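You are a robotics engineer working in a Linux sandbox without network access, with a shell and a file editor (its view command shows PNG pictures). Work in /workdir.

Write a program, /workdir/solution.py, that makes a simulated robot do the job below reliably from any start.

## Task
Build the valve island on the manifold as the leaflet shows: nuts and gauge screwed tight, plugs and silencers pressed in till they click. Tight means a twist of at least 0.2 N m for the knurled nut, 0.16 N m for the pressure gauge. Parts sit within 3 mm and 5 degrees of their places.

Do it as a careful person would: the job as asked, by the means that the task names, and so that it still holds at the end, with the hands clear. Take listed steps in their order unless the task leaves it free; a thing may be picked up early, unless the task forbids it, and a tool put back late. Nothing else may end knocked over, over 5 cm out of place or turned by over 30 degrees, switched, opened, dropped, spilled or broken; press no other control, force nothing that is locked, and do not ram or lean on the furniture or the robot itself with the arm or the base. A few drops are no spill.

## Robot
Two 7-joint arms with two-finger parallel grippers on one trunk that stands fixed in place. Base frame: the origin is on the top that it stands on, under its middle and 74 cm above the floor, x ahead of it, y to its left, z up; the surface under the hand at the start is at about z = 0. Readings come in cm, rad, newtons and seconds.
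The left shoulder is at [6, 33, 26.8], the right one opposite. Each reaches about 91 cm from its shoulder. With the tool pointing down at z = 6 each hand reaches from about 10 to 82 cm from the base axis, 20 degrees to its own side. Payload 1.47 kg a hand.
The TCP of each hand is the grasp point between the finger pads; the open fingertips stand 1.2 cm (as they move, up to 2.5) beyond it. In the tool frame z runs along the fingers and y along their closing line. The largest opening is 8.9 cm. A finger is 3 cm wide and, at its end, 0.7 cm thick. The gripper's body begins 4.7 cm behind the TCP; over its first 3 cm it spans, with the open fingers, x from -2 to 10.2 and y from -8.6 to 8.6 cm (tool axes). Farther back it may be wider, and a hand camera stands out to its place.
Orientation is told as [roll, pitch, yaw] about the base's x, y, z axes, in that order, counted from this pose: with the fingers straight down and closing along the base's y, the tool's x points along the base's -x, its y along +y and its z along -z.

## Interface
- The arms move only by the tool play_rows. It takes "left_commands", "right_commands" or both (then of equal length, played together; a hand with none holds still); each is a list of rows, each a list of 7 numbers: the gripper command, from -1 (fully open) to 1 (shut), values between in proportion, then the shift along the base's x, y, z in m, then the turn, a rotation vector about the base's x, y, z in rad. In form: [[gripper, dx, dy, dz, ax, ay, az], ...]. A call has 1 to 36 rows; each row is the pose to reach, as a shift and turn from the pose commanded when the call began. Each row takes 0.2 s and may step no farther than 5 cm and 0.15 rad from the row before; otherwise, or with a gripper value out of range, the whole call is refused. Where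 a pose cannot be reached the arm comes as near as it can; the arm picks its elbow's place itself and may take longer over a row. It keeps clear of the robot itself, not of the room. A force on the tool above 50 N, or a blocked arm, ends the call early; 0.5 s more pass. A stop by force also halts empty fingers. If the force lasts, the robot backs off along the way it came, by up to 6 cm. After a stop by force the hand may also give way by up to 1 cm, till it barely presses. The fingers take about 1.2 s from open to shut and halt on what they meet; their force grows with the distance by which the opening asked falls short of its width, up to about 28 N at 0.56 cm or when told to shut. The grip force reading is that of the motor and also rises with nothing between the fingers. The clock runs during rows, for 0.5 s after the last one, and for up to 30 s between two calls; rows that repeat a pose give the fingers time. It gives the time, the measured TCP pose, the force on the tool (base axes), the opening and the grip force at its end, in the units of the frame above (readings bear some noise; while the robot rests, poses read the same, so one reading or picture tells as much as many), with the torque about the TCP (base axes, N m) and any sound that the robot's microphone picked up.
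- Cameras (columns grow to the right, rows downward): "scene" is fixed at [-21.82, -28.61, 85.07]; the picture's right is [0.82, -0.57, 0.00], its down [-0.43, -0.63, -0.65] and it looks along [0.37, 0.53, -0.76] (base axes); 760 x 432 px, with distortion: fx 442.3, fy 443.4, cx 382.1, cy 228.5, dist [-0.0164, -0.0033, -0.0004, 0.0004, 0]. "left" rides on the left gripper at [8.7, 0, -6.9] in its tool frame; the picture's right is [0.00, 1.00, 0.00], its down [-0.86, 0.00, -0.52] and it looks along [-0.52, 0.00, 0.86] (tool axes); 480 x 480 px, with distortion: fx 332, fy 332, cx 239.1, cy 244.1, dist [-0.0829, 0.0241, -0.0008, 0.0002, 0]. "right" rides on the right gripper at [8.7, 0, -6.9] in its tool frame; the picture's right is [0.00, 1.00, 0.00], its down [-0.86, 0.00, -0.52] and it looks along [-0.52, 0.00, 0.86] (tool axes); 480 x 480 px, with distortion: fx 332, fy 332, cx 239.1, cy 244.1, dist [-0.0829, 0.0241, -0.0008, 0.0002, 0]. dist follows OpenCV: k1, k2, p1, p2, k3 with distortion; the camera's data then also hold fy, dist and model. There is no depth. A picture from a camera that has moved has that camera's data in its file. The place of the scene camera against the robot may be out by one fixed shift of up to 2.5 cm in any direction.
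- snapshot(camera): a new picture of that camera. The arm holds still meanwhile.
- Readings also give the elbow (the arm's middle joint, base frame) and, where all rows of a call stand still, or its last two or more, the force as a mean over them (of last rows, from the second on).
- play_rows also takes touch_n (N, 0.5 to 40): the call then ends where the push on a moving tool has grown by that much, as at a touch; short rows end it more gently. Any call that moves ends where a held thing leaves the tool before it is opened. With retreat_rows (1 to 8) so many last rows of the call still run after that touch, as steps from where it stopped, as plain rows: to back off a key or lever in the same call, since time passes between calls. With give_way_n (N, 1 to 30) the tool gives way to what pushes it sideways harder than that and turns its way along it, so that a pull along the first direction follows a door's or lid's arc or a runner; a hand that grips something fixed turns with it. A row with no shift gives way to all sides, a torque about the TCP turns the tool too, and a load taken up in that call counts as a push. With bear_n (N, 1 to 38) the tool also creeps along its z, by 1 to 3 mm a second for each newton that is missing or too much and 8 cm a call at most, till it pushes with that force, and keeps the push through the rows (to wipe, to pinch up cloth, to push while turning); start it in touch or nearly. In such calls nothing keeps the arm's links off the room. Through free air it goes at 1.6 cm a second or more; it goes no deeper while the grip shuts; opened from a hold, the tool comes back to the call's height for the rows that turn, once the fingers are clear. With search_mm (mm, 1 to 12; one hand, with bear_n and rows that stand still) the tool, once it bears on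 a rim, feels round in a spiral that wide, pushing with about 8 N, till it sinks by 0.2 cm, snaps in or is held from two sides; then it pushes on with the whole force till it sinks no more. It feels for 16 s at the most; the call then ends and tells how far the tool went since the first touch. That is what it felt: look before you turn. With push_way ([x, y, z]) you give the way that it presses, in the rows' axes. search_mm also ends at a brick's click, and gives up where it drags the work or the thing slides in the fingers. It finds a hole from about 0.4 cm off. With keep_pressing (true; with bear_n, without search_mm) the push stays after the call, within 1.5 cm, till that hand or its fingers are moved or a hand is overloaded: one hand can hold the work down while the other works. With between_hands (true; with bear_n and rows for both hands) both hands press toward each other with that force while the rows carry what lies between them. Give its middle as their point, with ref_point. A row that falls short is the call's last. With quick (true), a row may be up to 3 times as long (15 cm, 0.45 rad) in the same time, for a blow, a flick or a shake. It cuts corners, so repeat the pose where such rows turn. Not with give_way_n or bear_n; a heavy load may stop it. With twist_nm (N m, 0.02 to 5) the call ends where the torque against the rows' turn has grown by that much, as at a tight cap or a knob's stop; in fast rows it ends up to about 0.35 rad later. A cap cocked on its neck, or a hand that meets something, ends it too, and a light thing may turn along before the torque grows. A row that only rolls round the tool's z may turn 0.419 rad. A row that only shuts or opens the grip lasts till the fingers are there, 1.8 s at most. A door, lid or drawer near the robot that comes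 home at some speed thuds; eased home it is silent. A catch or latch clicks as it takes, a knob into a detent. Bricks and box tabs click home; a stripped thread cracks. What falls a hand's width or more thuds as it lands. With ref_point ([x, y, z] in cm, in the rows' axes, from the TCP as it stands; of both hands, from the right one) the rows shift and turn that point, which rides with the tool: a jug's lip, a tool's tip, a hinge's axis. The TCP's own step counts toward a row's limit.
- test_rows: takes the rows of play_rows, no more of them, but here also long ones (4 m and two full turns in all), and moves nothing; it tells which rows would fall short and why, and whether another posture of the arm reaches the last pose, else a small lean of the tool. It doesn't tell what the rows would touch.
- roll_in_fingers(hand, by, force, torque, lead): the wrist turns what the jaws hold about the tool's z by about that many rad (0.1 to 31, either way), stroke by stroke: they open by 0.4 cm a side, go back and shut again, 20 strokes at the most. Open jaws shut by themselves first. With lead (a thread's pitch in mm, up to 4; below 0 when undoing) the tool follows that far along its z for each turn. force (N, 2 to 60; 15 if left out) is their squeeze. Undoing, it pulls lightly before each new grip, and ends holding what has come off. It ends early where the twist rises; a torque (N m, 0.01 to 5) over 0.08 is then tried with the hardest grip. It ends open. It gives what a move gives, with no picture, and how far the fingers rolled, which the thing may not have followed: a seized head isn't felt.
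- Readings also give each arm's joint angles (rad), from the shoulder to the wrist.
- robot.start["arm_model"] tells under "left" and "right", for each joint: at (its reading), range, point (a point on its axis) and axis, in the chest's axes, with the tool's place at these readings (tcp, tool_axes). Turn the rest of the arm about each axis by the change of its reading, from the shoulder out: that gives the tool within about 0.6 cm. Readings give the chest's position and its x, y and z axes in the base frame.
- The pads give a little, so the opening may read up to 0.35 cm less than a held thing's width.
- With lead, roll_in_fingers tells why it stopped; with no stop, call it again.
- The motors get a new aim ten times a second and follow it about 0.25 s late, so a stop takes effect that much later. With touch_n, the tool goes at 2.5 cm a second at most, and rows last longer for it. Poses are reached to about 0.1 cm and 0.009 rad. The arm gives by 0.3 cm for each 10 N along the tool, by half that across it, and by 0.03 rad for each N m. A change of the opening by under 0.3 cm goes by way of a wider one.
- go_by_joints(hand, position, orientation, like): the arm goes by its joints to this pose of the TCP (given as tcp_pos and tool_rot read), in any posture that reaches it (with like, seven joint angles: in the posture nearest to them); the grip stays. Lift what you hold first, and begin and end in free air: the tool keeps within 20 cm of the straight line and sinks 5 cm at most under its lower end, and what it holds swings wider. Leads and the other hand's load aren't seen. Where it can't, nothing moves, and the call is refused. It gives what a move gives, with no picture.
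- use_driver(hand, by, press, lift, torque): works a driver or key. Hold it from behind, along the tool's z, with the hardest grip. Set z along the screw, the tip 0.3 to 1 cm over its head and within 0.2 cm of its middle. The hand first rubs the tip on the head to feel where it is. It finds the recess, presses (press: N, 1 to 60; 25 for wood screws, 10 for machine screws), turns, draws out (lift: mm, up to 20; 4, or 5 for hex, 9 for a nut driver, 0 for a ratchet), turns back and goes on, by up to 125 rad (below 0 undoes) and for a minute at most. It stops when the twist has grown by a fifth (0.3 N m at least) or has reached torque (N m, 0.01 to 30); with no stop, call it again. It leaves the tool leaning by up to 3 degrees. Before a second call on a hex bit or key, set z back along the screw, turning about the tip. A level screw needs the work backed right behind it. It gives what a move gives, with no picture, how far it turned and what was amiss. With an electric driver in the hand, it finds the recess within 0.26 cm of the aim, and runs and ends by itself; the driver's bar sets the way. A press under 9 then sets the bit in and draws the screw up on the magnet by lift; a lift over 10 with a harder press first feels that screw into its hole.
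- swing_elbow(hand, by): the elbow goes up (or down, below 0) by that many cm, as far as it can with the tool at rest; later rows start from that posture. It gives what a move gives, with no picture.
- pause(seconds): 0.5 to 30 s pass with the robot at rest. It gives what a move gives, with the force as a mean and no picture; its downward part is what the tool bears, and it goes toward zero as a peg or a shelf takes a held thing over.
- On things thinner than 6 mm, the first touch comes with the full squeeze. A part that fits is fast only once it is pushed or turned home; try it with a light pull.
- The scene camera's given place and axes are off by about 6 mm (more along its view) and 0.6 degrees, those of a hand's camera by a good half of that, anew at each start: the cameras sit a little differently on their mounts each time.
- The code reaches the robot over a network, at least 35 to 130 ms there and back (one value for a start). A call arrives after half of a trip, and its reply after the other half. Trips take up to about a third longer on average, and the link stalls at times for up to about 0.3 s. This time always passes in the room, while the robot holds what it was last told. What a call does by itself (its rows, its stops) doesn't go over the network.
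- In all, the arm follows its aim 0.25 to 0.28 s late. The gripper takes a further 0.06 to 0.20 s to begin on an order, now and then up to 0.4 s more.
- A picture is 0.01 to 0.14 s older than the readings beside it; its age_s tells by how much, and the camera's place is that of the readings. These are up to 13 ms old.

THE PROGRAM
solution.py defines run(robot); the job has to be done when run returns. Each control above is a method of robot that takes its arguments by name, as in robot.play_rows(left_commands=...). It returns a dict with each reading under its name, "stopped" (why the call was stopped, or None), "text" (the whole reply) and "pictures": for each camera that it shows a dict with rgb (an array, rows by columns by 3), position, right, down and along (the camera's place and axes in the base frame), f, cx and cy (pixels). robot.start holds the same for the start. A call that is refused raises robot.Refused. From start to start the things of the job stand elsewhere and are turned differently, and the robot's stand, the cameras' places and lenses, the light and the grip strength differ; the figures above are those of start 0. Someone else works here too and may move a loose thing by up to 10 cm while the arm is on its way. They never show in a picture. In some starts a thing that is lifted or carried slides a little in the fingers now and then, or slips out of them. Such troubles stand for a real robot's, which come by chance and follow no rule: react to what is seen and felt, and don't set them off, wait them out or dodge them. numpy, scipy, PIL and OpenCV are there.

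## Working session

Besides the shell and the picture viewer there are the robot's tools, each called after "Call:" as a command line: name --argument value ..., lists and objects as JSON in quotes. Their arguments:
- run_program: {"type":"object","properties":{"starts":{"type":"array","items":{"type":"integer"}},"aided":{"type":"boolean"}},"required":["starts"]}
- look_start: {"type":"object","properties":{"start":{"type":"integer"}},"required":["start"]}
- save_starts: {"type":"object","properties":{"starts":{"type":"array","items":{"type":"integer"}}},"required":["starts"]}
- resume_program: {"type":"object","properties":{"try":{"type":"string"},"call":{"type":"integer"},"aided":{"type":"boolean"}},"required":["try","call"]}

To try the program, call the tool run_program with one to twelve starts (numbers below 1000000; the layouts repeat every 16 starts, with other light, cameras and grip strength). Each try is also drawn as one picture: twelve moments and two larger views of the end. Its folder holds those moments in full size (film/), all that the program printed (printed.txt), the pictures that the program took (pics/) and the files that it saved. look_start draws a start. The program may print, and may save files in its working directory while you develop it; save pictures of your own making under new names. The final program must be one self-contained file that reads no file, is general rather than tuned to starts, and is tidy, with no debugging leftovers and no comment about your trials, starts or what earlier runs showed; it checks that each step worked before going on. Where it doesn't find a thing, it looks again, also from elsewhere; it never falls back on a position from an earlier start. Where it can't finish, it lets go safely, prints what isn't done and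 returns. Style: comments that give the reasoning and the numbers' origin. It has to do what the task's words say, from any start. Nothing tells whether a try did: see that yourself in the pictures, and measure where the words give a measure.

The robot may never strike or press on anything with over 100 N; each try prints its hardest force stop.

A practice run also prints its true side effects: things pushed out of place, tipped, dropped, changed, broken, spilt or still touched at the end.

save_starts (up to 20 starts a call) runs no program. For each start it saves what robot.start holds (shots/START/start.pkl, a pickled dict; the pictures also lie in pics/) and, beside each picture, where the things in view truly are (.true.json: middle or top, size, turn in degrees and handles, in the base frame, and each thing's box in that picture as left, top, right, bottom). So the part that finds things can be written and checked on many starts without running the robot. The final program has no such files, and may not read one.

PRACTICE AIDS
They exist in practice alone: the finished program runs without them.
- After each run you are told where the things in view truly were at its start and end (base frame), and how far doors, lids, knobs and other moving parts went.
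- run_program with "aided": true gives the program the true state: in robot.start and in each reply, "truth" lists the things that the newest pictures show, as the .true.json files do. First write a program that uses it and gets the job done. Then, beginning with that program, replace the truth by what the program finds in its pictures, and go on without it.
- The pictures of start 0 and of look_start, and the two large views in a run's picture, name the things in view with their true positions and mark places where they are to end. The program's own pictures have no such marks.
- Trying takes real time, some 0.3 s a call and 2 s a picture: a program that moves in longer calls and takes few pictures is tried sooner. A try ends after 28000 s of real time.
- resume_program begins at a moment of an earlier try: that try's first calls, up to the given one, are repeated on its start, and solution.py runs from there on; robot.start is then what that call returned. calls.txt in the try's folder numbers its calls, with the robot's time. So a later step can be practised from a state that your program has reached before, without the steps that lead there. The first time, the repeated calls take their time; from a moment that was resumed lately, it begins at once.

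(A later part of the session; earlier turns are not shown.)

```bash
cd /workdir; cat dev/src/36_manifold* dev/src/38_edges* dev/src/39_match* dev/src/40_room*
```

```text
# --------------------------------------------------------------------------------------
# Finding the manifold, which also serves to calibrate the hand cameras
# --------------------------------------------------------------------------------------
PORT_POINTS = np.array([(x, y, MANIFOLD_TOP) for x, y in PORTS])
END_HOLES = np.array([(x, y, MANIFOLD_TOP) for x, y in SILENCER_HOLES + [GAUGE_HOLE]])


def dark_spots(picture):
    """Middles of the round, port-sized dark spots at the height of the manifold's top.

    Also gives a function that tells how much darker than its surroundings a point is.
    """
    above = picture.eye[2] - MANIFOLD_TOP
    step = above / 560  # somewhat finer than the picture's own pixels
    middle = picture.on_level(picture.centre, MANIFOLD_TOP)[:2]
    pixels, points = picture.level_view(middle - 0.8 * above, middle + 0.8 * above, MANIFOLD_TOP, step)
    grey = cv2.GaussianBlur(sample(picture.rgb, pixels).mean(2, dtype=np.float32), (0, 0), 1.2)
    disc = cv2.getStructuringElement(cv2.MORPH_ELLIPSE, (int(1.4 / step) | 1,) * 2)
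    darkness = 1 - grey / np.maximum(cv2.morphologyEx(grey, cv2.MORPH_CLOSE, disc), 10)
    darkest = cv2.dilate(darkness, disc)
    spots = ((darkness > 0.6 * darkest) & (darkest > 0.25)).astype(np.uint8)
    _, labels, stats, _ = cv2.connectedComponentsWithStats(spots)
    shown, found = picture.shows(pixels), []
    for label, (left, top, width, height, area) in enumerate(stats):
        if 0.15 < area * step ** 2 < 1.3:
            window = np.s_[max(top - 2, 0):top + height + 2, max(left - 2, 0):left + width + 2]
            inside = points[window][labels[window] == label].astype(float)
            narrow, wide = np.sqrt(np.linalg.eigvalsh(np.cov(inside[:, :2].T)))
            full = area * step ** 2 > 0.96 * 4 * math.pi * narrow * wide  # as full as an ellipse
            if wide < 1.15 * narrow + 0.003 * above / 10 and full and shown[window].all():
                found.append(inside.mean(0))
    darkness[~shown] = 0
    return (np.array(found).reshape(-1, 3),
            lambda at: sample(darkness, (at - points[0, 0])[:, 1::-1] / step))


def find_ports(picture):
    """The manifold's pose, those of its ports that the picture shows and their pixels; or None."""
    spots, darkness = dark_spots(picture)
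    tree, best = cKDTree(spots), (0, None)
    apart = np.linalg.norm(spots[:, None] - spots, axis=-1)
    for a, b in np.argwhere(np.abs(apart - (STATIONS[0] - STATIONS[1])) < 0.3):
        along = spots[a] - spots[b]
        for x, y in PORTS[:9]:  # if a is this port, b is the same one of the next station
            pose = flat(*spots[a, :2], 0, math.atan2(-along[0], along[1])) @ shift((-x, -y, 0))
            for limit in (0.55, 0.3):
                off, nearest = tree.query(apply(pose, PORT_POINTS))
                near = off < limit
                if near.sum() < 6:
                    break
                pose = flat_fit(PORT_POINTS[near], spots[nearest[near]])
            else:
                # Dowels and studs pass for ports, so the holes at the ends have to fix the pattern.
                ends = (darkness(apply(pose, END_HOLES)) > 0.15).sum()
                score = (darkness(apply(pose, PORT_POINTS)) > 0.15).sum() + 3 * ends
                if ends and score > best[0]:
                    best = (score, (pose, PORT_POINTS[near], picture.project(spots[nearest[near]])))
    return best[1] if best[0] >= 12 else None


def ports_near(picture, manifold):
    """The same for a picture too close to show the ends, where the pose is known to some mm."""
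    spots, _ = dark_spots(picture)
    off, nearest = cKDTree(spots).query(apply(manifold, PORT_POINTS))
    near = off < 0.45
    return (manifold, PORT_POINTS[near], picture.project(spots[nearest[near]])) if near.sum() > 4 else None


def flat_fit(own, seen):
    """The upright pose that takes some points nearest to where they were seen."""
    a, b = ((points - points.mean(0)) @ (1, 1j, 0) for points in (own, seen))
    spin = turn(Z, np.angle(np.vdot(a, b)))
    return shift(seen.mean(0) - apply(spin, own.mean(0))) @ spin


def calibrate(manifold, mounts, sightings):
    """Fits the manifold's pose and the cameras' mounts to (hand's name, picture, ports, pixels).

    The tool's readings are exact but the cameras sit some mm off, so pictures from differently
    turned hands only agree with the right mounts. Returns both, and the misfit in pixels.
    """
    def unpack(values):
        changes = values[3:].reshape(-1, 6)
        return (manifold @ flat(values[0], values[1], 0, values[2]),
                {name: mount @ shift(change[:3]) @ turn_by(change[3:] / 50)
                 for (name, mount), change in zip(mounts.items(), changes)})

    def misfit(values):
        pose, fitted = unpack(values)
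        errors = [0.2 * values[3:]]  # a weak pull toward the mounts as given
        for name, picture, ports, pixels in sightings:
            picture.pose = picture.tool @ fitted[name]
            errors.append((picture.project(apply(pose, ports)) - pixels).ravel())
        return np.concatenate(errors)

    values = least_squares(misfit, np.zeros(3 + 6 * len(mounts)), loss="soft_l1", f_scale=0.3).x
    return *unpack(values), 1.48 * np.median(np.abs(misfit(values)))


# --------------------------------------------------------------------------------------
# Fitting a shape's edges to pictures, which gives its pose to a fraction of a pixel
# --------------------------------------------------------------------------------------
ON_LEVEL = np.diag([1.0, 1.0, 0, 0, 0, 0.3])[[0, 1, 5]]  # what a thing at rest is free to do


def find_edges(picture, points, runs, reach):
    """Seeks the clearest edge within `reach` pixels across each point of a model's edge.

    Returns the directions searched, how far off the edges are, and how clear (0 to 1).
    """
    pixels = picture.project(points)
    along = unit(picture.project(points + 0.01 * runs) - pixels)
    across = along[:, ::-1] * (1, -1)
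    steps = np.arange(-reach - 1.5, reach + 1.6, 0.5)
    line = pixels[:, None] + steps[:, None] * across[:, None]
    colours = sum(sample(picture.tones, line + side * along[:, None]) for side in (-1.2, 0, 1.2)) / 3
    slope = np.linalg.norm(colours[:, 4:] - colours[:, :-4], axis=-1)
    before, here, after, steps = slope[:, :-2], slope[:, 1:-1], slope[:, 2:], steps[3:-3]
    peaks = (here >= before) & (here > after)
    merit = peaks * np.sqrt(here) * np.exp(-0.5 * (steps / reach) ** 2)
    best = np.arange(len(points)), merit.argmax(1)
    bend = np.maximum(2 * here[best] - before[best] - after[best], 1e-6)
    offsets = steps[best[1]] + 0.25 * np.clip((after[best] - before[best]) / bend, -1, 1)
    return across, offsets, peaks[best] * np.clip((here[best] - 0.04) / 0.16, 0, 1)


def fit_edges(shape, pose, pictures, freedom=ON_LEVEL, reaches=(4, 3, 2, 1.5, 1.5)):
    """Moves a pose till the shape's edges lie on the pictures' edges.

    Each row of `freedom` is a likely shift and turn (base axes, about the shape's middle).
    Returns the pose and the share of the edges that the pictures confirm.
    """
    total, support = np.zeros(len(freedom)), 0.0
    for reach in reaches:
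        middle, rows = apply(pose, shape.middle), []
        for picture in pictures:
            points, runs, lengths = shape.edges(pose, picture)
            if len(points):
                across, offsets, clear = find_edges(picture, points, runs, reach)
                motions = freedom[:, None, :3] + np.cross(freedom[:, None, 3:], points - middle)
                flows = (picture.project(points + 0.01 * motions) - picture.project(points)) / 0.01
                spans = np.linalg.norm(picture.project(points + lengths[:, None] * runs)
                                       - picture.project(points), axis=1)
                rows.append(((flows * across).sum(-1).T, offsets, clear, spans))
        if not rows:
            return pose, 0.0
        rates, offsets, clear, spans = (np.concatenate(column) for column in zip(*rows))
        step = np.zeros(len(freedom))
        for tolerance in reach * np.array([0.7, 0.45, 0.3, 0.3]):
            misfit = offsets - rates @ step
            # Errors are shared along an edge: 10 pixels of it count as one reading.
            weights = clear * spans / 10 / (1 + (misfit / tolerance) ** 2) ** 2 / 0.4 ** 2
            step = np.linalg.solve(rates.T @ (weights[:, None] * rates) + np.eye(len(freedom)),
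                                   rates.T @ (weights * offsets) - total)
        total += step
        change = step @ freedom
        pose = shift(change[:3]) @ turn_about(middle, change[3:]) @ pose
        support = np.average(clear * (np.abs(offsets - rates @ step) < 0.9), weights=spans + 1e-9)
    return pose, support


# --------------------------------------------------------------------------------------
# Recognising things by their colours
# --------------------------------------------------------------------------------------
class Evidence:
    """By how much each material explains each pixel better than what is expected there."""

    def __init__(self, picture, expected):
        self.picture = picture
        self.known = known = (expected != UNKNOWN) & (picture.clear > 0)
        costs = picture.costs.astype(np.float32)
        present = np.take_along_axis(costs, np.where(known, expected, 0)[..., None], 2)
        # No pixel counts for more than 4 either way: glare and shade spoil some of them.
        present = np.minimum(present, costs.min(-1, keepdims=True) + 4)
        self.gains = np.maximum(present - costs, -4) * known[..., None]

    def cut_out(self, point, radius, scale):
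        """The gains round a point, scaled; and the pixel at that cut-out's corner."""
        half = math.ceil(radius * self.picture.scale_at(point) * scale)
        corner = self.picture.project(point) - half / scale
        size = round((2 * half + 1) / scale)
        left, top = np.clip(np.round(corner + 0.5 - 0.5 / scale), -size, 480).astype(int)
        window = np.zeros((size, size, len(MATERIALS)), np.float32)
        inside = self.gains[max(top, 0):max(top + size, 0), max(left, 0):max(left + size, 0)]
        window[max(-top, 0):, max(-left, 0):][:inside.shape[0], :inside.shape[1]] = inside
        layers = [cv2.resize(window[..., i:i + 4], (2 * half + 1,) * 2, interpolation=cv2.INTER_AREA)
                  for i in range(0, len(MATERIALS), 4)]
        return np.dstack(layers), corner

    def score(self, shape, pose):
        """What a shape at a pose gains in all (times cm2) and per pixel, and the share in view."""
        picture = self.picture
        canvas = np.zeros_like(picture.clear)
        shape.paint(canvas, pose, picture, 1 + np.arange(len(shape.prisms)))
        rows, columns = np.nonzero((canvas > 0) & self.known)
        prisms = canvas[rows, columns] - 1
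        gains = self.gains[rows, columns, shape.materials[prisms]]
        density = picture.scale_at(apply(pose, shape.middle))
        # Small marks tell one end from the other, so they count more once they show sharply.
        marks = (gains - self.gains[rows, columns, shape.materials[0]]) @ shape.marks[prisms]
        whole = cv2.contourArea(cv2.convexHull(picture.project(apply(pose, shape.corners)).astype(np.float32)))
        return ((gains.sum() + np.clip(density / 4 - 1, 0, 3) * marks) / density ** 2,
                gains.sum() / max(len(rows), 1), min(len(rows) / max(0.85 * whole, 1), 1.0))

    def match(self, shape, poses, pixel, reach):
        """Slides each of some poses on its level, within `reach` cm of where it shows at a pixel.

        Returns (score, pose) for the best place of each.
        """
        picture = self.picture
        middles = apply(poses, shape.middle)
        aims = np.array([picture.on_level(pixel, height) for height in middles[:, 2]])
        poses, density = shift(aims - middles) @ poses, picture.scale_at(aims[0])
        scale = min(1.0, 16 / (shape.radius * density))  # 32 pixels across tell enough
        gains, corner = self.cut_out(aims[0], 1.5 * shape.radius + reach, scale)
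        size, steps = len(gains), math.ceil(reach * density * scale)
        slides = np.mgrid[-steps:steps + 1, -steps:steps + 1].reshape(2, -1).T
        jumps = (slides @ (size, 1)) * len(MATERIALS)
        found = []
        for pose, aim in zip(poses, aims):
            canvas = np.full((size - 2 * steps,) * 2, UNKNOWN, np.uint8)
            shape.paint(canvas, pose, picture, shape.materials, corner + steps / scale, scale)
            rows, columns = np.nonzero(canvas != UNKNOWN)
            index = ((rows + steps) * size + columns + steps) * len(MATERIALS) + canvas[rows, columns]
            scores = gains.ravel()[jumps[:, None] + index].sum(1)
            there = picture.on_level(pixel + slides[scores.argmax(), ::-1] / scale, aim[2])
            found.append((scores.max() / (scale * density) ** 2, shift(there - aim) @ pose))
        return found

    def guesses(self, pixel, levels, kinds):
        """Rough (score, kind, pose) of the parts that may show round a pixel, the best first."""
        there = self.picture.on_level(pixel, levels[0] + 1.5)
        density, found = self.picture.scale_at(there), []
        for kind in kinds:
            # Skip a kind whose own colours could not make a good match, or the best, here.
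            shape = kind.shape
            scale = min(1.0, 8 / (shape.radius * density))
            gains = np.maximum(self.cut_out(there, 1.3 * shape.radius, scale)[0], 0) / (scale * density) ** 2
            bound = min(gains[..., shape.materials].max(-1).sum(),
                        np.minimum(gains.sum((0, 1)), 4 * shape.areas).sum())
            if bound < max([0.6 * shape.radius ** 2] + [0.7 * guess[0] for guess in found]):
                continue
            for level, poses in itertools.product(levels, kind.guesses):
                matches = self.match(shape, shift((0, 0, level)) @ poses, pixel, 0.5 * shape.radius + 0.3)
                scores = np.array([score for score, _ in matches])
                peaks = np.flatnonzero((scores >= np.roll(scores, 1)) & (scores >= np.roll(scores, -1)))
                # Parts are mostly upright, so those guesses go to the front.
                favour = 1.25 if poses is kind.guesses[0] else 1.0
                found += [(favour * scores[i], kind, matches[i][1])
                          for i in peaks[np.argsort(-scores[peaks])[:3]]]
        return sorted(found, key=lambda guess: -guess[0])

    def judge(self, kind, pose):
        """Fits a guess to the edges. Returns its merit, and the part if it is good enough."""
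        picture, shape = self.picture, kind.shape
        middle = apply(pose, shape.middle)
        density = picture.scale_at(middle)
        if shape.radius > 3:  # the ends of a long part are too far off for the edges to catch
            poses = np.array([turn_about(middle, yaw * Z) @ pose for yaw in (-0.1, -0.05, 0, 0.05, 0.1)])
            pose = max(self.match(shape, poses, picture.project(middle), 0.6), key=lambda m: m[0])[1]
        reach = max(2.0, 0.3 * density)
        pose, support = fit_edges(shape, pose, [picture], reaches=(reach, 0.7 * reach, 2, 1.5, 1.5))
        total, mean, share = self.score(shape, pose)
        # Being upright settles the near ties of coarse pictures.
        merit = total + 2 * shape.edges(pose, picture)[2].sum() * (support - 0.22)
        merit *= 1 + 1.5 * (tilt_of(pose) < 0.01) / density
        log('      guess', kind.name, log_pose(pose), 'total', total, 'mean', mean, 'share', share, 'sup', support, 'merit', merit) if _VERBOSE else None  #DBG
        if share < 0.5 or support < 0.38 or mean * support < 0.6 * kind.contrast:
            return merit, None
        part = Part(kind, pose, density * share ** 3 * min(support / 0.6, 1) ** 2)
        part.quality = (mean, share, support)  #DBG
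        return merit, part

    def identify(self, pixel, levels, kinds=KINDS, expected=None):
        """The part that best explains what shows round a pixel, lying on one of these levels."""
        guesses = self.guesses(pixel, levels, kinds)
        tries = [(kind, pose) for score, kind, pose in guesses[:10] if score > 0.6 * guesses[0][0]]
        if expected is not None:
            tries.append((expected.kind, expected.pose))
        return max([(0.0, None)] + [self.judge(*guess) for guess in tries], key=lambda found: found[0])[1]

    def surprises(self, pixel_size):
        """Pixels at the middles of the patches that the room does not explain, largest first."""
        odd = (self.gains[..., MATERIAL["metal"]:].max(-1) > 2.5).astype(np.uint8)
        disc = cv2.getStructuringElement(cv2.MORPH_ELLIPSE, (max(3, int(0.6 / pixel_size) | 1),) * 2)
        _, _, stats, middles = cv2.connectedComponentsWithStats(cv2.morphologyEx(odd, cv2.MORPH_OPEN, disc))
        areas = stats[1:, cv2.CC_STAT_AREA] * pixel_size ** 2
        return [middles[1 + i] for i in np.argsort(-areas) if areas[i] > 1.1]


def find_fixture(shape, yaws, evidences):
    """The pose of a large thing on the table that the pictures together support best."""
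    def total(pose):
        return sum(evidence.score(shape, pose)[0] for evidence in evidences)

    candidates = []
    for evidence in evidences:
        likeness = cv2.blur(evidence.gains[..., shape.materials[-1]], (61, 61))
        pixel = np.array(np.unravel_index(likeness.argmax(), likeness.shape)[::-1], float)
        if likeness.max() > 0.5:
            for reach in (0.7 * shape.radius, 0.2 * shape.radius):
                pose = max(evidence.match(shape, turn(Z, yaws), pixel, reach), key=lambda m: m[0])[1]
                pixel = evidence.picture.project(apply(pose, shape.middle))
            candidates.append(pose)
    if not candidates:
        return None
    pose = max(candidates, key=total)
    best = total(pose)
    for step in (4, 2, 1, 1):  # the perspective shifts with the place, so climb in all pictures
        for change in itertools.chain(*[np.vstack([np.eye(3), -np.eye(3)]) * step] * 3):
            trial = pose @ flat(change[0], change[1], 0, change[2] / shape.radius)
            if total(trial) > best:
                pose, best = trial, total(trial)
    pictures = [evidence.picture for evidence in evidences]
    pose, support = fit_edges(shape, pose, pictures, reaches=(8, 5, 3, 2, 2))
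    log('   fixture support', support, 'total', total(pose) / len(evidences), [np.array(e.score(shape, pose)[1:]) for e in evidences])  #DBG
    return pose if support > 0.2 else None


# --------------------------------------------------------------------------------------
# What is known of the room
# --------------------------------------------------------------------------------------
MAP_LOW, MAP_HIGH = np.array([-8, -110]), np.array([110, 110])  # the map has cells of 1 cm
SHARP = 10.0  # pixels to the cm that tell a part's ends apart and place it well enough to grasp


class Room:
    """The table, the fixed things on it and the parts, as the pictures have shown them."""

    def __init__(self, right_limit):
        self.bare = np.zeros(MAP_HIGH - MAP_LOW, bool)  # cells seen to be table
        self.low, self.high = np.array([0.0, -40.0]), np.array([62.0, 40.0])  # round the arms' feet
        self.right_limit = right_limit
        self.manifold = self.plate = self.leaflet = None
        self.parts = []

    def on_table(self, points, margin=0.0):
        return ((points[..., :2] > self.low + margin) & (points[..., :2] < self.high - margin)).all(-1)

    def map_table(self, picture):
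        """Widens the known table by what a picture shows of it."""
        pixels, _ = picture.level_view(MAP_LOW, MAP_HIGH, 0, 1)
        like = (np.abs(picture.colours) < (0.5, 0.06, 0.035)).all(-1).astype(np.uint8)
        cells = (sample(like, np.round(pixels)) > 0) & picture.shows(pixels)
        self.bare |= ndimage.binary_opening(cells, np.ones((5, 5)))
        # The floor has the table's colour, so take the edge that several lines across agree on.
        for axis, lines in enumerate((self.bare.T, self.bare)):
            lines = lines[lines.sum(1) > 15]
            if len(lines):
                first, last = lines.argmax(1), lines.shape[1] - 1 - lines[:, ::-1].argmax(1)
                self.low[axis] = min(self.low[axis], MAP_LOW[axis] + np.percentile(first, 35))
                self.high[axis] = max(self.high[axis], MAP_LOW[axis] + np.percentile(last, 65))

    def solids(self, without=()):
        """What the arms have to keep clear of. Walls may stand at the far and the right edge."""
        solids = FIXED_BODY + [
            Solid.between((-99, -200, -9), (200, 200, 0), 0.12),
            Solid.between((self.high[0], -200, 0), (200, 200, 200), 1.0),
            Solid.between((-99, -200, 0), (200, min(self.right_limit, self.low[1]), 200), 0.0)]
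        if self.leaflet is None:  # the tallest thing, 26 cm, may still be anywhere
            return solids + [Solid.between((20, -200, 0), (200, 200, 28), 0.0),
                             Solid.between((-99, -200, 0), (20, 200, 12), 0.0)]
        solids += [Solid.between((0, -21.3, 0), (8, 21.3, 30.2), 0.7, self.leaflet @ CARD),
                   Solid.between((8, -21.3, 0), (19.3, 21.3, 14), 0.7, self.leaflet),
                   Solid.between((0, -21.3, 0), (19.3, 21.3, 0.2), 0.7, self.leaflet)]
        if self.plate is not None:  # pins stand 0.6 cm out of it
            solids.append(Solid.between((-9.5, -10.5, 0), (9.5, 10.5, PLATE_TOP + 0.55), 0.12, self.plate))
        if self.manifold is not None:
            solids += [Solid.between((-5.2, -18, 0), (5.2, 17.6, MANIFOLD_TOP), 0.12, self.manifold),
                       Solid.between((-1.9, -20.4, 0), (1.9, 20, 1.1), 0.15, self.manifold)]
            solids += [Solid.between((STUD_X - 0.4, y - 0.4, 0), (STUD_X + 0.4, y + 0.4, STUD_TOP), 0.15,
                                     self.manifold, cylinder=True) for y in STATIONS]
        return solids + [part.solid() for part in self.parts if part not in without]

    def expected(self, picture, parts=(), hidden=()):
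        """The material that each pixel should show with these parts; unknown on hidden fixtures."""
        canvas = np.where(self.on_table(picture.ground(), 1.5), MATERIAL["table"], UNKNOWN)
        canvas = canvas.astype(np.uint8).repeat(4, 0).repeat(4, 1)
        for shape, pose in ((LEAFLET_SHAPE, self.leaflet), (PLATE_SHAPE, self.plate),
                            (MANIFOLD_SHAPE, self.manifold)):
            if pose is not None:
                values = [UNKNOWN] * len(shape.prisms) if shape in hidden else shape.materials
                shape.paint(canvas, pose, picture, values)
        for part in parts:  # with a rim of 3 pixels for its blur and the error of its pose
            cover = np.zeros_like(canvas)
            part.kind.shape.paint(cover, part.pose, picture, [1] * len(part.kind.shape.prisms))
            canvas[cv2.dilate(cover, np.ones((7, 7))) > 0] = UNKNOWN
        return canvas

    def evidence(self, picture, without=()):
        """Evidence for parts other than the known ones, or for those left out."""
        parts = [part for part in self.parts if part not in without]
        return Evidence(picture, self.expected(picture, parts, (LEAFLET_SHAPE, MANIFOLD_SHAPE)))

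    def levels(self, picture, pixel):
        """The heights on which something that shows at a pixel may lie."""
        if self.plate is None:
            return [0.0]
        inside = -np.max(np.abs(apply(inverse(self.plate), picture.on_level(pixel, 3.0))[:2]) - (9.5, 10.5))
        return [PLATE_TOP] * bool(inside > -1.5) + [0.0] * bool(inside < 2.0)

    def fits_in(self, part, without=None):
        """Whether a part would lie clear of the fixed things and the other parts."""
        inner = part.middle + 0.6 * (apply(part.pose, part.kind.shape.corners) - part.middle)
        inner[:, 2] = part.middle[2]
        return all((solid.distance(inner) + solid.gap).min() > 0 for solid in self.solids([without])
                   if solid.half[2] < 50)

    def observe(self, picture, afresh=()):
        """Brings the loose parts up to date with a picture: any of them may have been moved."""
        for part in [part for part in self.parts if not part.fitted]:
            pixel, density = picture.project(part.middle), picture.scale_at(part.middle)
            if np.abs(pixel - picture.centre).max() > 240:
                continue
            evidence = self.evidence(picture, [part])
            _, mean, share = evidence.score(part.kind.shape, part.pose)
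            doubtful = (share > 0.6 and mean < part.kind.contrast
                        and fit_edges(part.kind.shape, part.pose, [picture])[1] < 0.45)
            if share > 0.6 and (part in afresh or doubtful or density * share ** 3 > 1.3 * part.sharpness):
                found = evidence.identify(pixel, self.levels(picture, pixel), expected=part)
                if found is not None and found.kind is part.kind and self.fits_in(found, part):
                    elsewhere = np.linalg.norm(found.middle - part.middle) > 0.4
                    if elsewhere or doubtful or found.sharpness > min(part.sharpness, SHARP):
                        part.pose, part.sharpness = found.pose, found.sharpness
                        part.quality = found.quality  #DBG
                elif doubtful or found is not None and found.sharpness > part.sharpness:
                    log('   gone', part.kind.name, part.middle, mean, share, found and found.kind.name)  #DBG
                    self.parts.remove(part)

        tried, evidence = [], self.evidence(picture)
        size = 1 / picture.scale_at(picture.on_level(picture.centre, 2.0))
        while len(tried) < 30:
            pixel = next((pixel for pixel in evidence.surprises(size)
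                          if all(np.linalg.norm(pixel - other) * size > 1.0 for other in tried)), None)
            if pixel is None:
                break
            tried.append(pixel)
            found = evidence.identify(pixel, self.levels(picture, pixel))
            if found is not None and self.fits_in(found):
                log('   new', found.kind.name, found.middle, log_pose(found.pose)[-22:], np.array(found.quality), found.sharpness)  #DBG
                self.parts.append(found)
                evidence = self.evidence(picture)
```

```bash
cd /workdir; cat dev/src/50_motion* dev/src/60_survey*
```

```text
# --------------------------------------------------------------------------------------
# Moving
# --------------------------------------------------------------------------------------
TRAVEL_GAP = 0.8  # kept on top of each solid's own gap where the arm goes fast
CAMERA_DOWN = 0.54  # the tool's pitch at which its camera looks straight down


def effort(change):
    """Rough cost of a change of the joint angles, in rad of the large joints."""
    return np.linalg.norm(change * (1, 1, 1, 1, 0.6, 0.6, 0.4), axis=-1)


class Hand:
    """One arm with its gripper and camera."""

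    def __init__(self, cell, name):
        self.cell, self.name = cell, name
        start = cell.robot.start
        self.arm = Kinematics(start, name)
        self.aim = self.pose  # the pose last commanded, which rows count from
        self.asked = self.opening  # the opening last commanded
        self.held = self.faces = None  # the part in the fingers, and the faces that they hold
        self.hold = np.eye(4)  # that part's pose in the tool's frame,
        self.sure = True  # unless it has not been found there by sight or by feel
        self.refusals = 0  # grips given up in a row because the picture didn't bear them out
        self.mount = inverse(self.pose) @ camera_pose(start["pictures"][name])
        self.table_colour = None
        self.parked = False
        self.shunned = []  # joint angles that the arm failed to get to

    def reading(self, key):
        return self.cell.reply[f"{self.name}_{key}"]

    @property
    def pose(self):
        return tool_pose(self.reading("tcp_pos"), *self.reading("tool_rot"))

    @property
    def joints(self):
        return np.array(self.reading("joint angles"))

    @property
    def opening(self):
        return float(np.clip(self.reading("opening"), 0, FULL_OPENING))

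    @property
    def force(self):
        return np.array(self.cell.reply.get(f"{self.name}_mean force", self.reading("ft_force")))

    @property
    def other(self):
        return next(hand for hand in self.cell.hands if hand is not self)

    def balls(self, loaded=True):
        """Balls that fill the gripper and what it holds, in the tool's frame."""
        balls = hand_balls(round(self.opening, 1))
        if self.held is None or not loaded:
            return balls
        return np.vstack([balls, moved_balls(self.hold, self.held.kind.balls)])

    def surroundings(self):
        """Everything that this arm has to keep clear of."""
        return self.cell.room.solids() + self.other.arm.solids(self.other.joints)

    # ---- rows ----

    def play(self, steps, **options):
        """Plays (opening, pose) steps as rows. Returns why the call stopped early, or None."""
        rows = []
        for opening, pose in steps:
            by, spin = difference(pose, self.aim)
            rows.append([float(v) for v in (1 - 2 * opening / FULL_OPENING, *by / 100, *spin)])
        begin, self.parked = self.aim, False
        reply = self.cell.take(self.cell.robot.play_rows(**{f"{self.name}_commands": rows}, **options))
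        stopped = reply["stopped"]
        row = re.search(r"row (\d+)", stopped or "")
        self.rows_done = min(int(row.group(1)), len(steps)) if row else len(steps)
        self.asked, end = steps[self.rows_done - 1]
        if stopped and "on the row's line" in stopped:
            way = unit(end[:3, 3] - begin[:3, 3])
            self.aim = moved(end, way * (way @ (self.pose[:3, 3] - end[:3, 3])))
        elif stopped or "out of reach" in reply["text"]:
            self.aim, stopped = self.pose, stopped or "out of reach"
        else:
            self.aim = end
        log_reply(self, 'rows%d %s' % (len(rows), options or ''))  #DBG
        self.check_load()
        return stopped

    def check_load(self):
        """Fingers that have lost their part go on shutting."""
        if self.held is not None and self.opening < self.faces.width - 0.6:
            kind, self.held = self.held.kind, None
            self.cell.lost.append((kind, self.pose[:3, 3]))
            raise Trouble(f"the {kind.name} has slipped out of the fingers")

    def line(self, *goals, step=2.5, rest=0, **options):
        """Goes straight to each pose, by `step` cm a row at the most, then rests for some rows."""
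        poses = []
        for begin, goal in zip((self.aim, *goals), goals):
            by, spin = difference(goal, begin)
            count = max(1, math.ceil(np.linalg.norm(by) / step), math.ceil(np.linalg.norm(spin) / 0.13))
            poses += [moved(begin, by * part, spin * part) for part in np.arange(1, count + 1) / count]
        steps = [(self.asked, pose) for pose in poses + poses[-1:] * rest]
        for first in range(0, len(steps), 36):
            stopped = self.play(steps[first:first + 36], **options)
            if stopped:
                return stopped
        return None

    def nudge(self, by, **options):
        return self.line(moved(self.aim, by), **options)

    def grip(self, opening):
        """Opens or shuts the fingers. A row that does nothing else lasts till they are there."""
        if abs(opening - self.asked) > 0.05:
            self.play([(opening, self.aim)] * 2)

    def settle(self, goal):
        """Takes up the 0.1 to 0.2 cm by which the joints stick short of a pose in free air.

        They move in steps of about 0.06 cm at the tool, so less than that is left alone.
        """
        for _ in range(3):
            by, spin = difference(goal, self.pose)
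            if np.linalg.norm(by[:2]) < 0.06 and np.linalg.norm(spin) < 0.006:
                break
            self.line(moved(self.aim, 0.75 * by, 0.75 * spin), rest=1)

    # ---- travel by the joints ----

    def slack(self, joints, solids, balls):
        """Least clearance of the links and of these balls on the tool, for sets of joint angles."""
        centres = apply(self.arm.forward(joints), balls[:, :3])
        return np.minimum(self.arm.clearance(joints, solids), clearance(centres, balls[:, 3], solids))

    def leg_is_clear(self, begin, end, solids):
        """Whether the joints can go evenly from one set of angles to another."""
        # 60 cm is about the longest lever: no point moves more than 1.2 cm between samples.
        count = math.ceil(np.abs(end - begin) @ (60, 60, 40, 45, 30, 30, 10) / 1.2 / 1.5) + 2
        slack = self.slack(np.linspace(begin, end, count), solids, self.balls())
        # An end that lies in a tight place may be left or reached, but not by a tighter one.
        ramp = 0.05 * np.arange(count)
        need = np.minimum(np.minimum(slack[0] + ramp, slack[-1] + ramp[::-1]) - 0.15, TRAVEL_GAP)
        return bool((slack >= need).all())

    @staticmethod
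    def tucked(base_angle, roll=0.0, shoulder=-0.62, third=0.0):
        """Joint angles with the arm drawn in and the hand pointing down from about 41 cm."""
        elbow = 1.5 - 0.92 * shoulder
        return np.array([base_angle - third, shoulder, third, elbow, 0, math.pi - shoulder - elbow, roll])

    def quickest(self, goal, vias, solids):
        """The quickest clear way to the goal by any of these postures, or None.

        Legs are only checked once they lie on the quickest way that is left.
        """
        nodes = np.vstack([self.joints, goal, *vias])
        costs, clear = 0.7 + effort(nodes[:, None] - nodes), set()
        for _ in range(200):
            before = csgraph.dijkstra(costs, indices=1, return_predecessors=True)[1]
            if before[0] < 0:
                break
            path = [0]
            while path[-1] != 1:
                path.append(before[path[-1]])
            for a, b in zip(path, path[1:]):
                if (a, b) not in clear and not self.leg_is_clear(nodes[a], nodes[b], solids):
                    costs[a, b] = costs[b, a] = np.inf
                    break
                clear.add((a, b))
            else:
                return nodes[path]
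        return None

    def route(self, goal, solids):
        """A way to the goal that goes straight, or by higher or drawn-in postures; or None."""
        ends, vias = np.array([self.joints, goal]), []
        for joints in ends:
            raised = shift([(0, 0, 5), (0, 0, 11), (0, 0, 22)]) @ self.arm.forward(joints)
            found, valid = self.arm.solve(raised, seed=joints)
            vias += list(found[valid])
        bearings = ends[:, 0] + 0.7 * ends[:, 2]
        for part, shoulder, third in itertools.product((0, 0.5, 1), (-0.62, -0.1), (0, 0.6, -0.6)):
            weights = (1 - part, part)
            vias.append(self.tucked(bearings @ weights, ends[:, 6] @ weights, shoulder, third))
        vias = np.array(vias + [self.tucked(0.0)])
        vias = vias[((vias > self.arm.limits[:, 0]) & (vias < self.arm.limits[:, 1])).all(1)]
        return self.quickest(goal, vias[self.slack(vias, solids, self.balls()) > TRAVEL_GAP], solids)

    def detour(self, goal, solids):
        """A way out of or into a tight place, or None: clear legs branch out at random from both
        ends, till two of them can be joined."""
        random = np.random.default_rng(len(self.shunned))
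        hubs = np.array([self.joints, goal, self.tucked(0.0)])
        trees = [[self.joints]], [[goal]]  # each holds ways from its end
        for count in range(400):
            tree, other = trees[count % 2], trees[1 - count % 2]
            target = np.clip(random.choice(hubs) + random.normal(0, 0.7, 7), *self.arm.limits.T)
            way = min(tree, key=lambda way: effort(target - way[-1]))
            node = way[-1] + (target - way[-1]) * min(1, 0.6 / effort(target - way[-1]))
            before, after = self.slack(np.array([way[-1], node]), solids, self.balls())
            if after > min(before, TRAVEL_GAP) and self.leg_is_clear(way[-1], node, solids):
                tree.append(way + [node])
                back = min(other, key=lambda way: effort(node - way[-1]))
                if self.leg_is_clear(node, back[-1], solids):
                    return self.quickest(goal, tree[-1][1:] + back[1:], solids)
        return None

    def travel(self, goal):
        """Goes through free air to these joint angles."""
        solids = self.surroundings()
        path = self.route(goal, solids)
        if path is None:
            path = self.detour(goal, solids)
            log('   detour', self.name, None if path is None else len(path), self.joints, goal)  #DBG
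        self.shunned.append(goal)
        if path is None:
            raise Trouble(f"the {self.name} arm finds no clear way")
        self.parked = False
        for begin, end in zip(path, path[1:]):
            self.follow(begin, end)
        self.shunned.pop()

    def reluctance(self, joints):
        """Extra cost for joint angles near those that the arm has failed to get to."""
        return sum(5.0 * (effort(joints - failed) < 0.25) for failed in self.shunned)

    def follow(self, begin, end):
        """Goes along a leg, halved till go_by_joints takes each piece as it is.

        It would seek another way for a tool that strays 20 cm from the line or sinks by 5 cm,
        and it may refuse to tip a load far in one go. It also keeps farther off the robot's own
        body than rows do, so those take over for a short piece that it refuses.
        """
        tools = self.arm.forward(np.linspace(begin, end, 9))
        way = tools[:, :3, 3]
        stray = np.linalg.norm(way - np.linspace(way[0], way[-1], 9), axis=1).max()
        steady = self.held is None or (tools[:, 2, :3] @ tools[0, 2, :3]).min() > math.cos(0.6)
        if stray < 14 and way[:, 2].min() > min(way[0, 2], way[-1, 2]) - 3 and steady and self.go(end):
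            return
        if effort(end - begin) > 0.2:
            self.follow(begin, (begin + end) / 2)
            self.follow((begin + end) / 2, end)
        elif self.line(*tools[4::4]) or np.abs(self.joints - end).max() > 0.4:
            raise Trouble(f"the {self.name} arm is refused its way")

    def go(self, joints):
        """One call of go_by_joints. Returns False if that is refused."""
        pose = self.arm.forward(joints)[0]
        try:
            reply = self.cell.take(self.cell.robot.go_by_joints(
                hand=self.name, position=pose[:3, 3].tolist(), orientation=angles_of(pose),
                like=joints.tolist()))
        except self.cell.robot.Refused:
            log('   refused', self.name, self.held is not None, self.joints, joints, traceback.format_exc()[-60:].strip())  #DBG
            return False
        self.aim = self.pose if reply["stopped"] else pose
        log_reply(self, 'go dq %.2f' % np.abs(self.joints - joints).max())  #DBG
        self.check_load()
        if reply["stopped"]:
            raise Trouble(f"the {self.name} arm stopped on its way: {reply['stopped']}")
        if np.abs(self.joints - joints).max() > 0.8:
            raise Trouble(f"the {self.name} arm took another posture than the one asked")
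        return True

    def parking_place(self):
        """Joint angles out of the other arm's way: drawn in and as far outward as there is room.
        The third joint does the turning, so that the shoulder's housing doesn't jut forward."""
        places = np.array([self.tucked(angle, third=angle) for angle in (-0.75, -0.5, -0.25, 0.0)])
        room = self.slack(places, self.cell.room.solids(), hand_balls(FULL_OPENING))
        return places[np.argmax(room > TRAVEL_GAP) if (room > TRAVEL_GAP).any() else -1]

    def park(self):
        if not self.parked:
            self.travel(self.parking_place())
            self.parked = True

    def reach_any(self, goals, costs):
        """Travels to the cheapest of some poses that it can get to."""
        solids, options = self.surroundings(), []
        for rank, posture in enumerate(POSTURES):
            joints, valid = self.arm.solve(goals, posture)
            index = np.flatnonzero(valid)
            if len(index):
                slack = self.slack(joints[index], solids, self.balls())
                total = (costs[index] + 0.5 * min(rank, 2) + effort(joints[index] - self.joints)
                         + self.reluctance(joints[index]))
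                options += [(cost + 0.3 * (AMPLE - room), joints[i])
                            for cost, room, i in zip(total, slack, index) if room > TRAVEL_GAP]
        if not options:
            raise Trouble(f"the {self.name} arm can't get there")
        best = [joints for _, joints in sorted(options, key=lambda option: option[0])[:6]]
        self.travel(next((joints for joints in best if self.route(joints, solids) is not None), best[0]))

    # ---- the camera ----

    def view(self, point, distance, leans=(0, 0.25, -0.25, 0.5, -0.5), unlike=(), why=""):
        """Pictures a point from some distance, with the camera as upright as there is room for.

        It turns the camera away from how it was turned for the pictures in `unlike`.
        """
        self.other.park()
        goals, costs = [], []
        for lean, yaw in itertools.product(leans, np.arange(16) * math.pi / 8):
            tool = tool_pose((0, 0, 0), pitch=CAMERA_DOWN + lean, yaw=yaw)
            goals.append(moved(tool, point - apply(tool @ self.mount, (0, 0, distance))))
            alike = max([0] + [tool[:3, 1] @ picture.tool[:3, 1] for picture in unlike])
            costs.append(5 * abs(lean - leans[0]) + 5 * alike)
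        # The mast and the arms' columns should not stand in the line of sight.
        eyes = (np.array(goals) @ self.mount)[:, None, :3, 3]
        sight = point + np.linspace(5 / distance, 1, 15)[:, None] * (eyes - point)
        hidden = AMPLE - clearance(sight, np.zeros(15), FIXED_BODY + COLUMNS)
        self.reach_any(np.array(goals), costs + 1.5 * hidden)
        return self.look(why)

    def snapshot(self, why=""):
        reply = self.cell.robot.snapshot(camera=self.name)
        picture = Picture(reply["pictures"][self.name], self.pose, self.mount)
        log_picture(self.cell, self.name, reply, why, picture)  #DBG
        return picture

    def look(self, why=""):
        """A picture from where the hand is, with the robot masked and the colours balanced."""
        picture = self.snapshot(why)
        self.hide_robot(picture)
        self.balance(picture)
        return picture

    def balance(self, picture):
        room = self.cell.room
        self.table_colour = picture.balance(room.expected(picture, room.parts), self.table_colour)

    def hide_robot(self, picture):
        balls = [MAST_BALLS, FOOT_BALLS]
        for hand in self.cell.hands:
            arm = hand.arm
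            links = np.column_stack([arm.centres(hand.joints[None])[0], arm.ball[:, 3] + 0.3])
            balls += [links[arm.ball_link < (6 if hand is self else 9)],
                      moved_balls(hand.pose, hand.balls(loaded=False)) + (0, 0, 0, 0.08)]
        picture.hide(np.vstack(balls))


# --------------------------------------------------------------------------------------
# Looking round
# --------------------------------------------------------------------------------------
# From 52 cm a camera takes in 70 cm of the table, so these points (for the left hand; mirrored
# for the right one) cover all that the arms reach, most of it twice.
LOOKOUTS = np.array([(38, 22, 0), (34, 58, 0), (20, 8, 0)], float)
OVERVIEW_HEIGHT = 52.0


class Cell:
    """The robot with its two hands, and the room round it."""

    def __init__(self, robot):
        self.robot, self.reply = robot, robot.start
        self.hands = self.left, self.right = Hand(self, "left"), Hand(self, "right")
        # A wall may stand close on the right: count on no more room there than the arm takes
        # now, or takes when it is drawn in (13.5 cm from its foot).
        arm = self.right.arm
        taken = (arm.centres(self.right.joints[None])[0, :, 1] - arm.ball[:, 3]).min()
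        self.room = Room(min(taken, arm.foot[1] - 13.5))
        self.sweeps = 0
        self.lost = []  # the kind of each part that has gone astray, and where that was noticed

    def take(self, reply):
        self.reply = reply
        return reply

    def sweep(self):
        """Pictures the whole table, each time from other places. Yields (hand, picture)."""
        stray = np.array([math.sin(2.4 * self.sweeps), math.sin(1.7 * self.sweeps), 0]) * 11
        self.sweeps += 1
        for hand in sorted(self.hands, key=lambda hand: (hand.parked, hand.arm.side)):
            for lookout in LOOKOUTS * (1, hand.arm.side, 1):
                for _ in range(2):  # a second try shuns the posture that failed
                    try:
                        picture = hand.view(lookout + stray, OVERVIEW_HEIGHT, why="over")
                    except Trouble:
                        log('no view', traceback.format_exc()[-150:])  #DBG
                        continue
                    self.room.map_table(picture)
                    yield hand, picture
                    break

    def survey(self):
        """Finds the table, the fixed things and the parts, and calibrates the cameras."""
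        room = self.room
        for hand in self.hands:
            if hand.pose[2, 3] < 34:  # up over whatever may stand about
                hand.nudge((0, 0, 35 - hand.pose[2, 3]), touch_n=8)
        for hand in sorted(self.hands, key=lambda hand: -hand.pose[1, 3] * hand.arm.side):
            hand.park()

        views, sightings = [], []
        for _ in range(3):
            for hand, picture in self.sweep():
                views.append((hand, picture))
                found = find_ports(picture)
                log('   ports', None if found is None else (len(found[1]), log_pose(found[0])))  #DBG
                if found is not None:
                    sightings.append((found[0], (hand.name, picture, *found[1:])))
            if sightings:
                self.calibrate(sightings, views)
                self.find_fixtures(views)
            if all(pose is not None for pose in (room.manifold, room.plate, room.leaflet)):
                break
        if room.manifold is None or room.leaflet is None:
            raise Trouble("the manifold or the leaflet is not to be seen")

        # Only pictures from near and far together tell a camera's shift from its tilt.
        for hand in sorted(self.hands, key=lambda hand: hand.parked):
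            good = []
            for attempt in range(8):
                point = apply(room.manifold, (0, 2 * (-1) ** attempt, MANIFOLD_TOP))
                distance = (29, 18, 22, 18)[len(good)] + attempt - len(good)
                picture = hand.view(point, distance, unlike=good, why="cal")
                views.append((hand, picture))
                found = ports_near(picture, room.manifold) if good else find_ports(picture)
                log('   ports', None if found is None else (len(found[1]), log_pose(found[0])))  #DBG
                if found is not None and agree(found[0], room.manifold):
                    sightings.append((found[0], (hand.name, picture, *found[1:])))
                    good.append(picture)
                    self.calibrate(sightings, views)
                if len(good) == 4:
                    break
        if self.calibrate(sightings, views) > 0.4:
            raise Trouble("the pictures of the manifold do not agree")
        self.find_fixtures(views)
        for hand, picture in views:
            picture.hide(picture.hidden)  # once more, since the camera's place has been corrected
            hand.balance(picture)
            room.observe(picture)

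    def calibrate(self, sightings, views):
        """Settles the manifold's pose and the cameras' mounts on the sightings that agree."""
        groups = [[other for other in sightings if agree(pose, other[0])] for pose, _ in sightings]
        group = max(groups, key=lambda group: sum(len(ports) for _, (_, _, ports, _) in group))
        self.room.manifold, mounts, misfit = calibrate(
            group[-1][0], {hand.name: hand.mount for hand in self.hands}, [seen for _, seen in group])
        for hand in self.hands:
            hand.mount = mounts[hand.name]
        for hand, picture in views:
            picture.pose = picture.tool @ hand.mount
        log('calibrated', len(group), 'of', len(sightings), log_pose(self.room.manifold), 'misfit', misfit, [h.mount[:3, 3] for h in self.hands])  #DBG
        return misfit

    def find_fixtures(self, views):
        room, pictures = self.room, [picture for _, picture in views]
        # The leaflet faces the robot to be read; the plate is the same either way round.
        for name, shape, yaws in (("leaflet", LEAFLET_SHAPE, np.arange(-0.8, 0.81, 0.1)),
                                  ("plate", PLATE_SHAPE, np.arange(0, math.pi, 0.13))):
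            pose = getattr(room, name)
            if pose is None:
                pose = find_fixture(shape, yaws, [room.evidence(picture) for picture in pictures])
            else:
                pose = fit_edges(shape, pose, pictures)[0]
            setattr(room, name, pose)
            log(name, None if pose is None else log_pose(pose))  #DBG


def agree(pose, other):
    """Whether two poses are as near as cameras that sit up to 1 cm off would see one thing."""
    by, spin = difference(pose, other)
    return np.linalg.norm(by) < 2.0 and np.linalg.norm(spin) < 0.06
```

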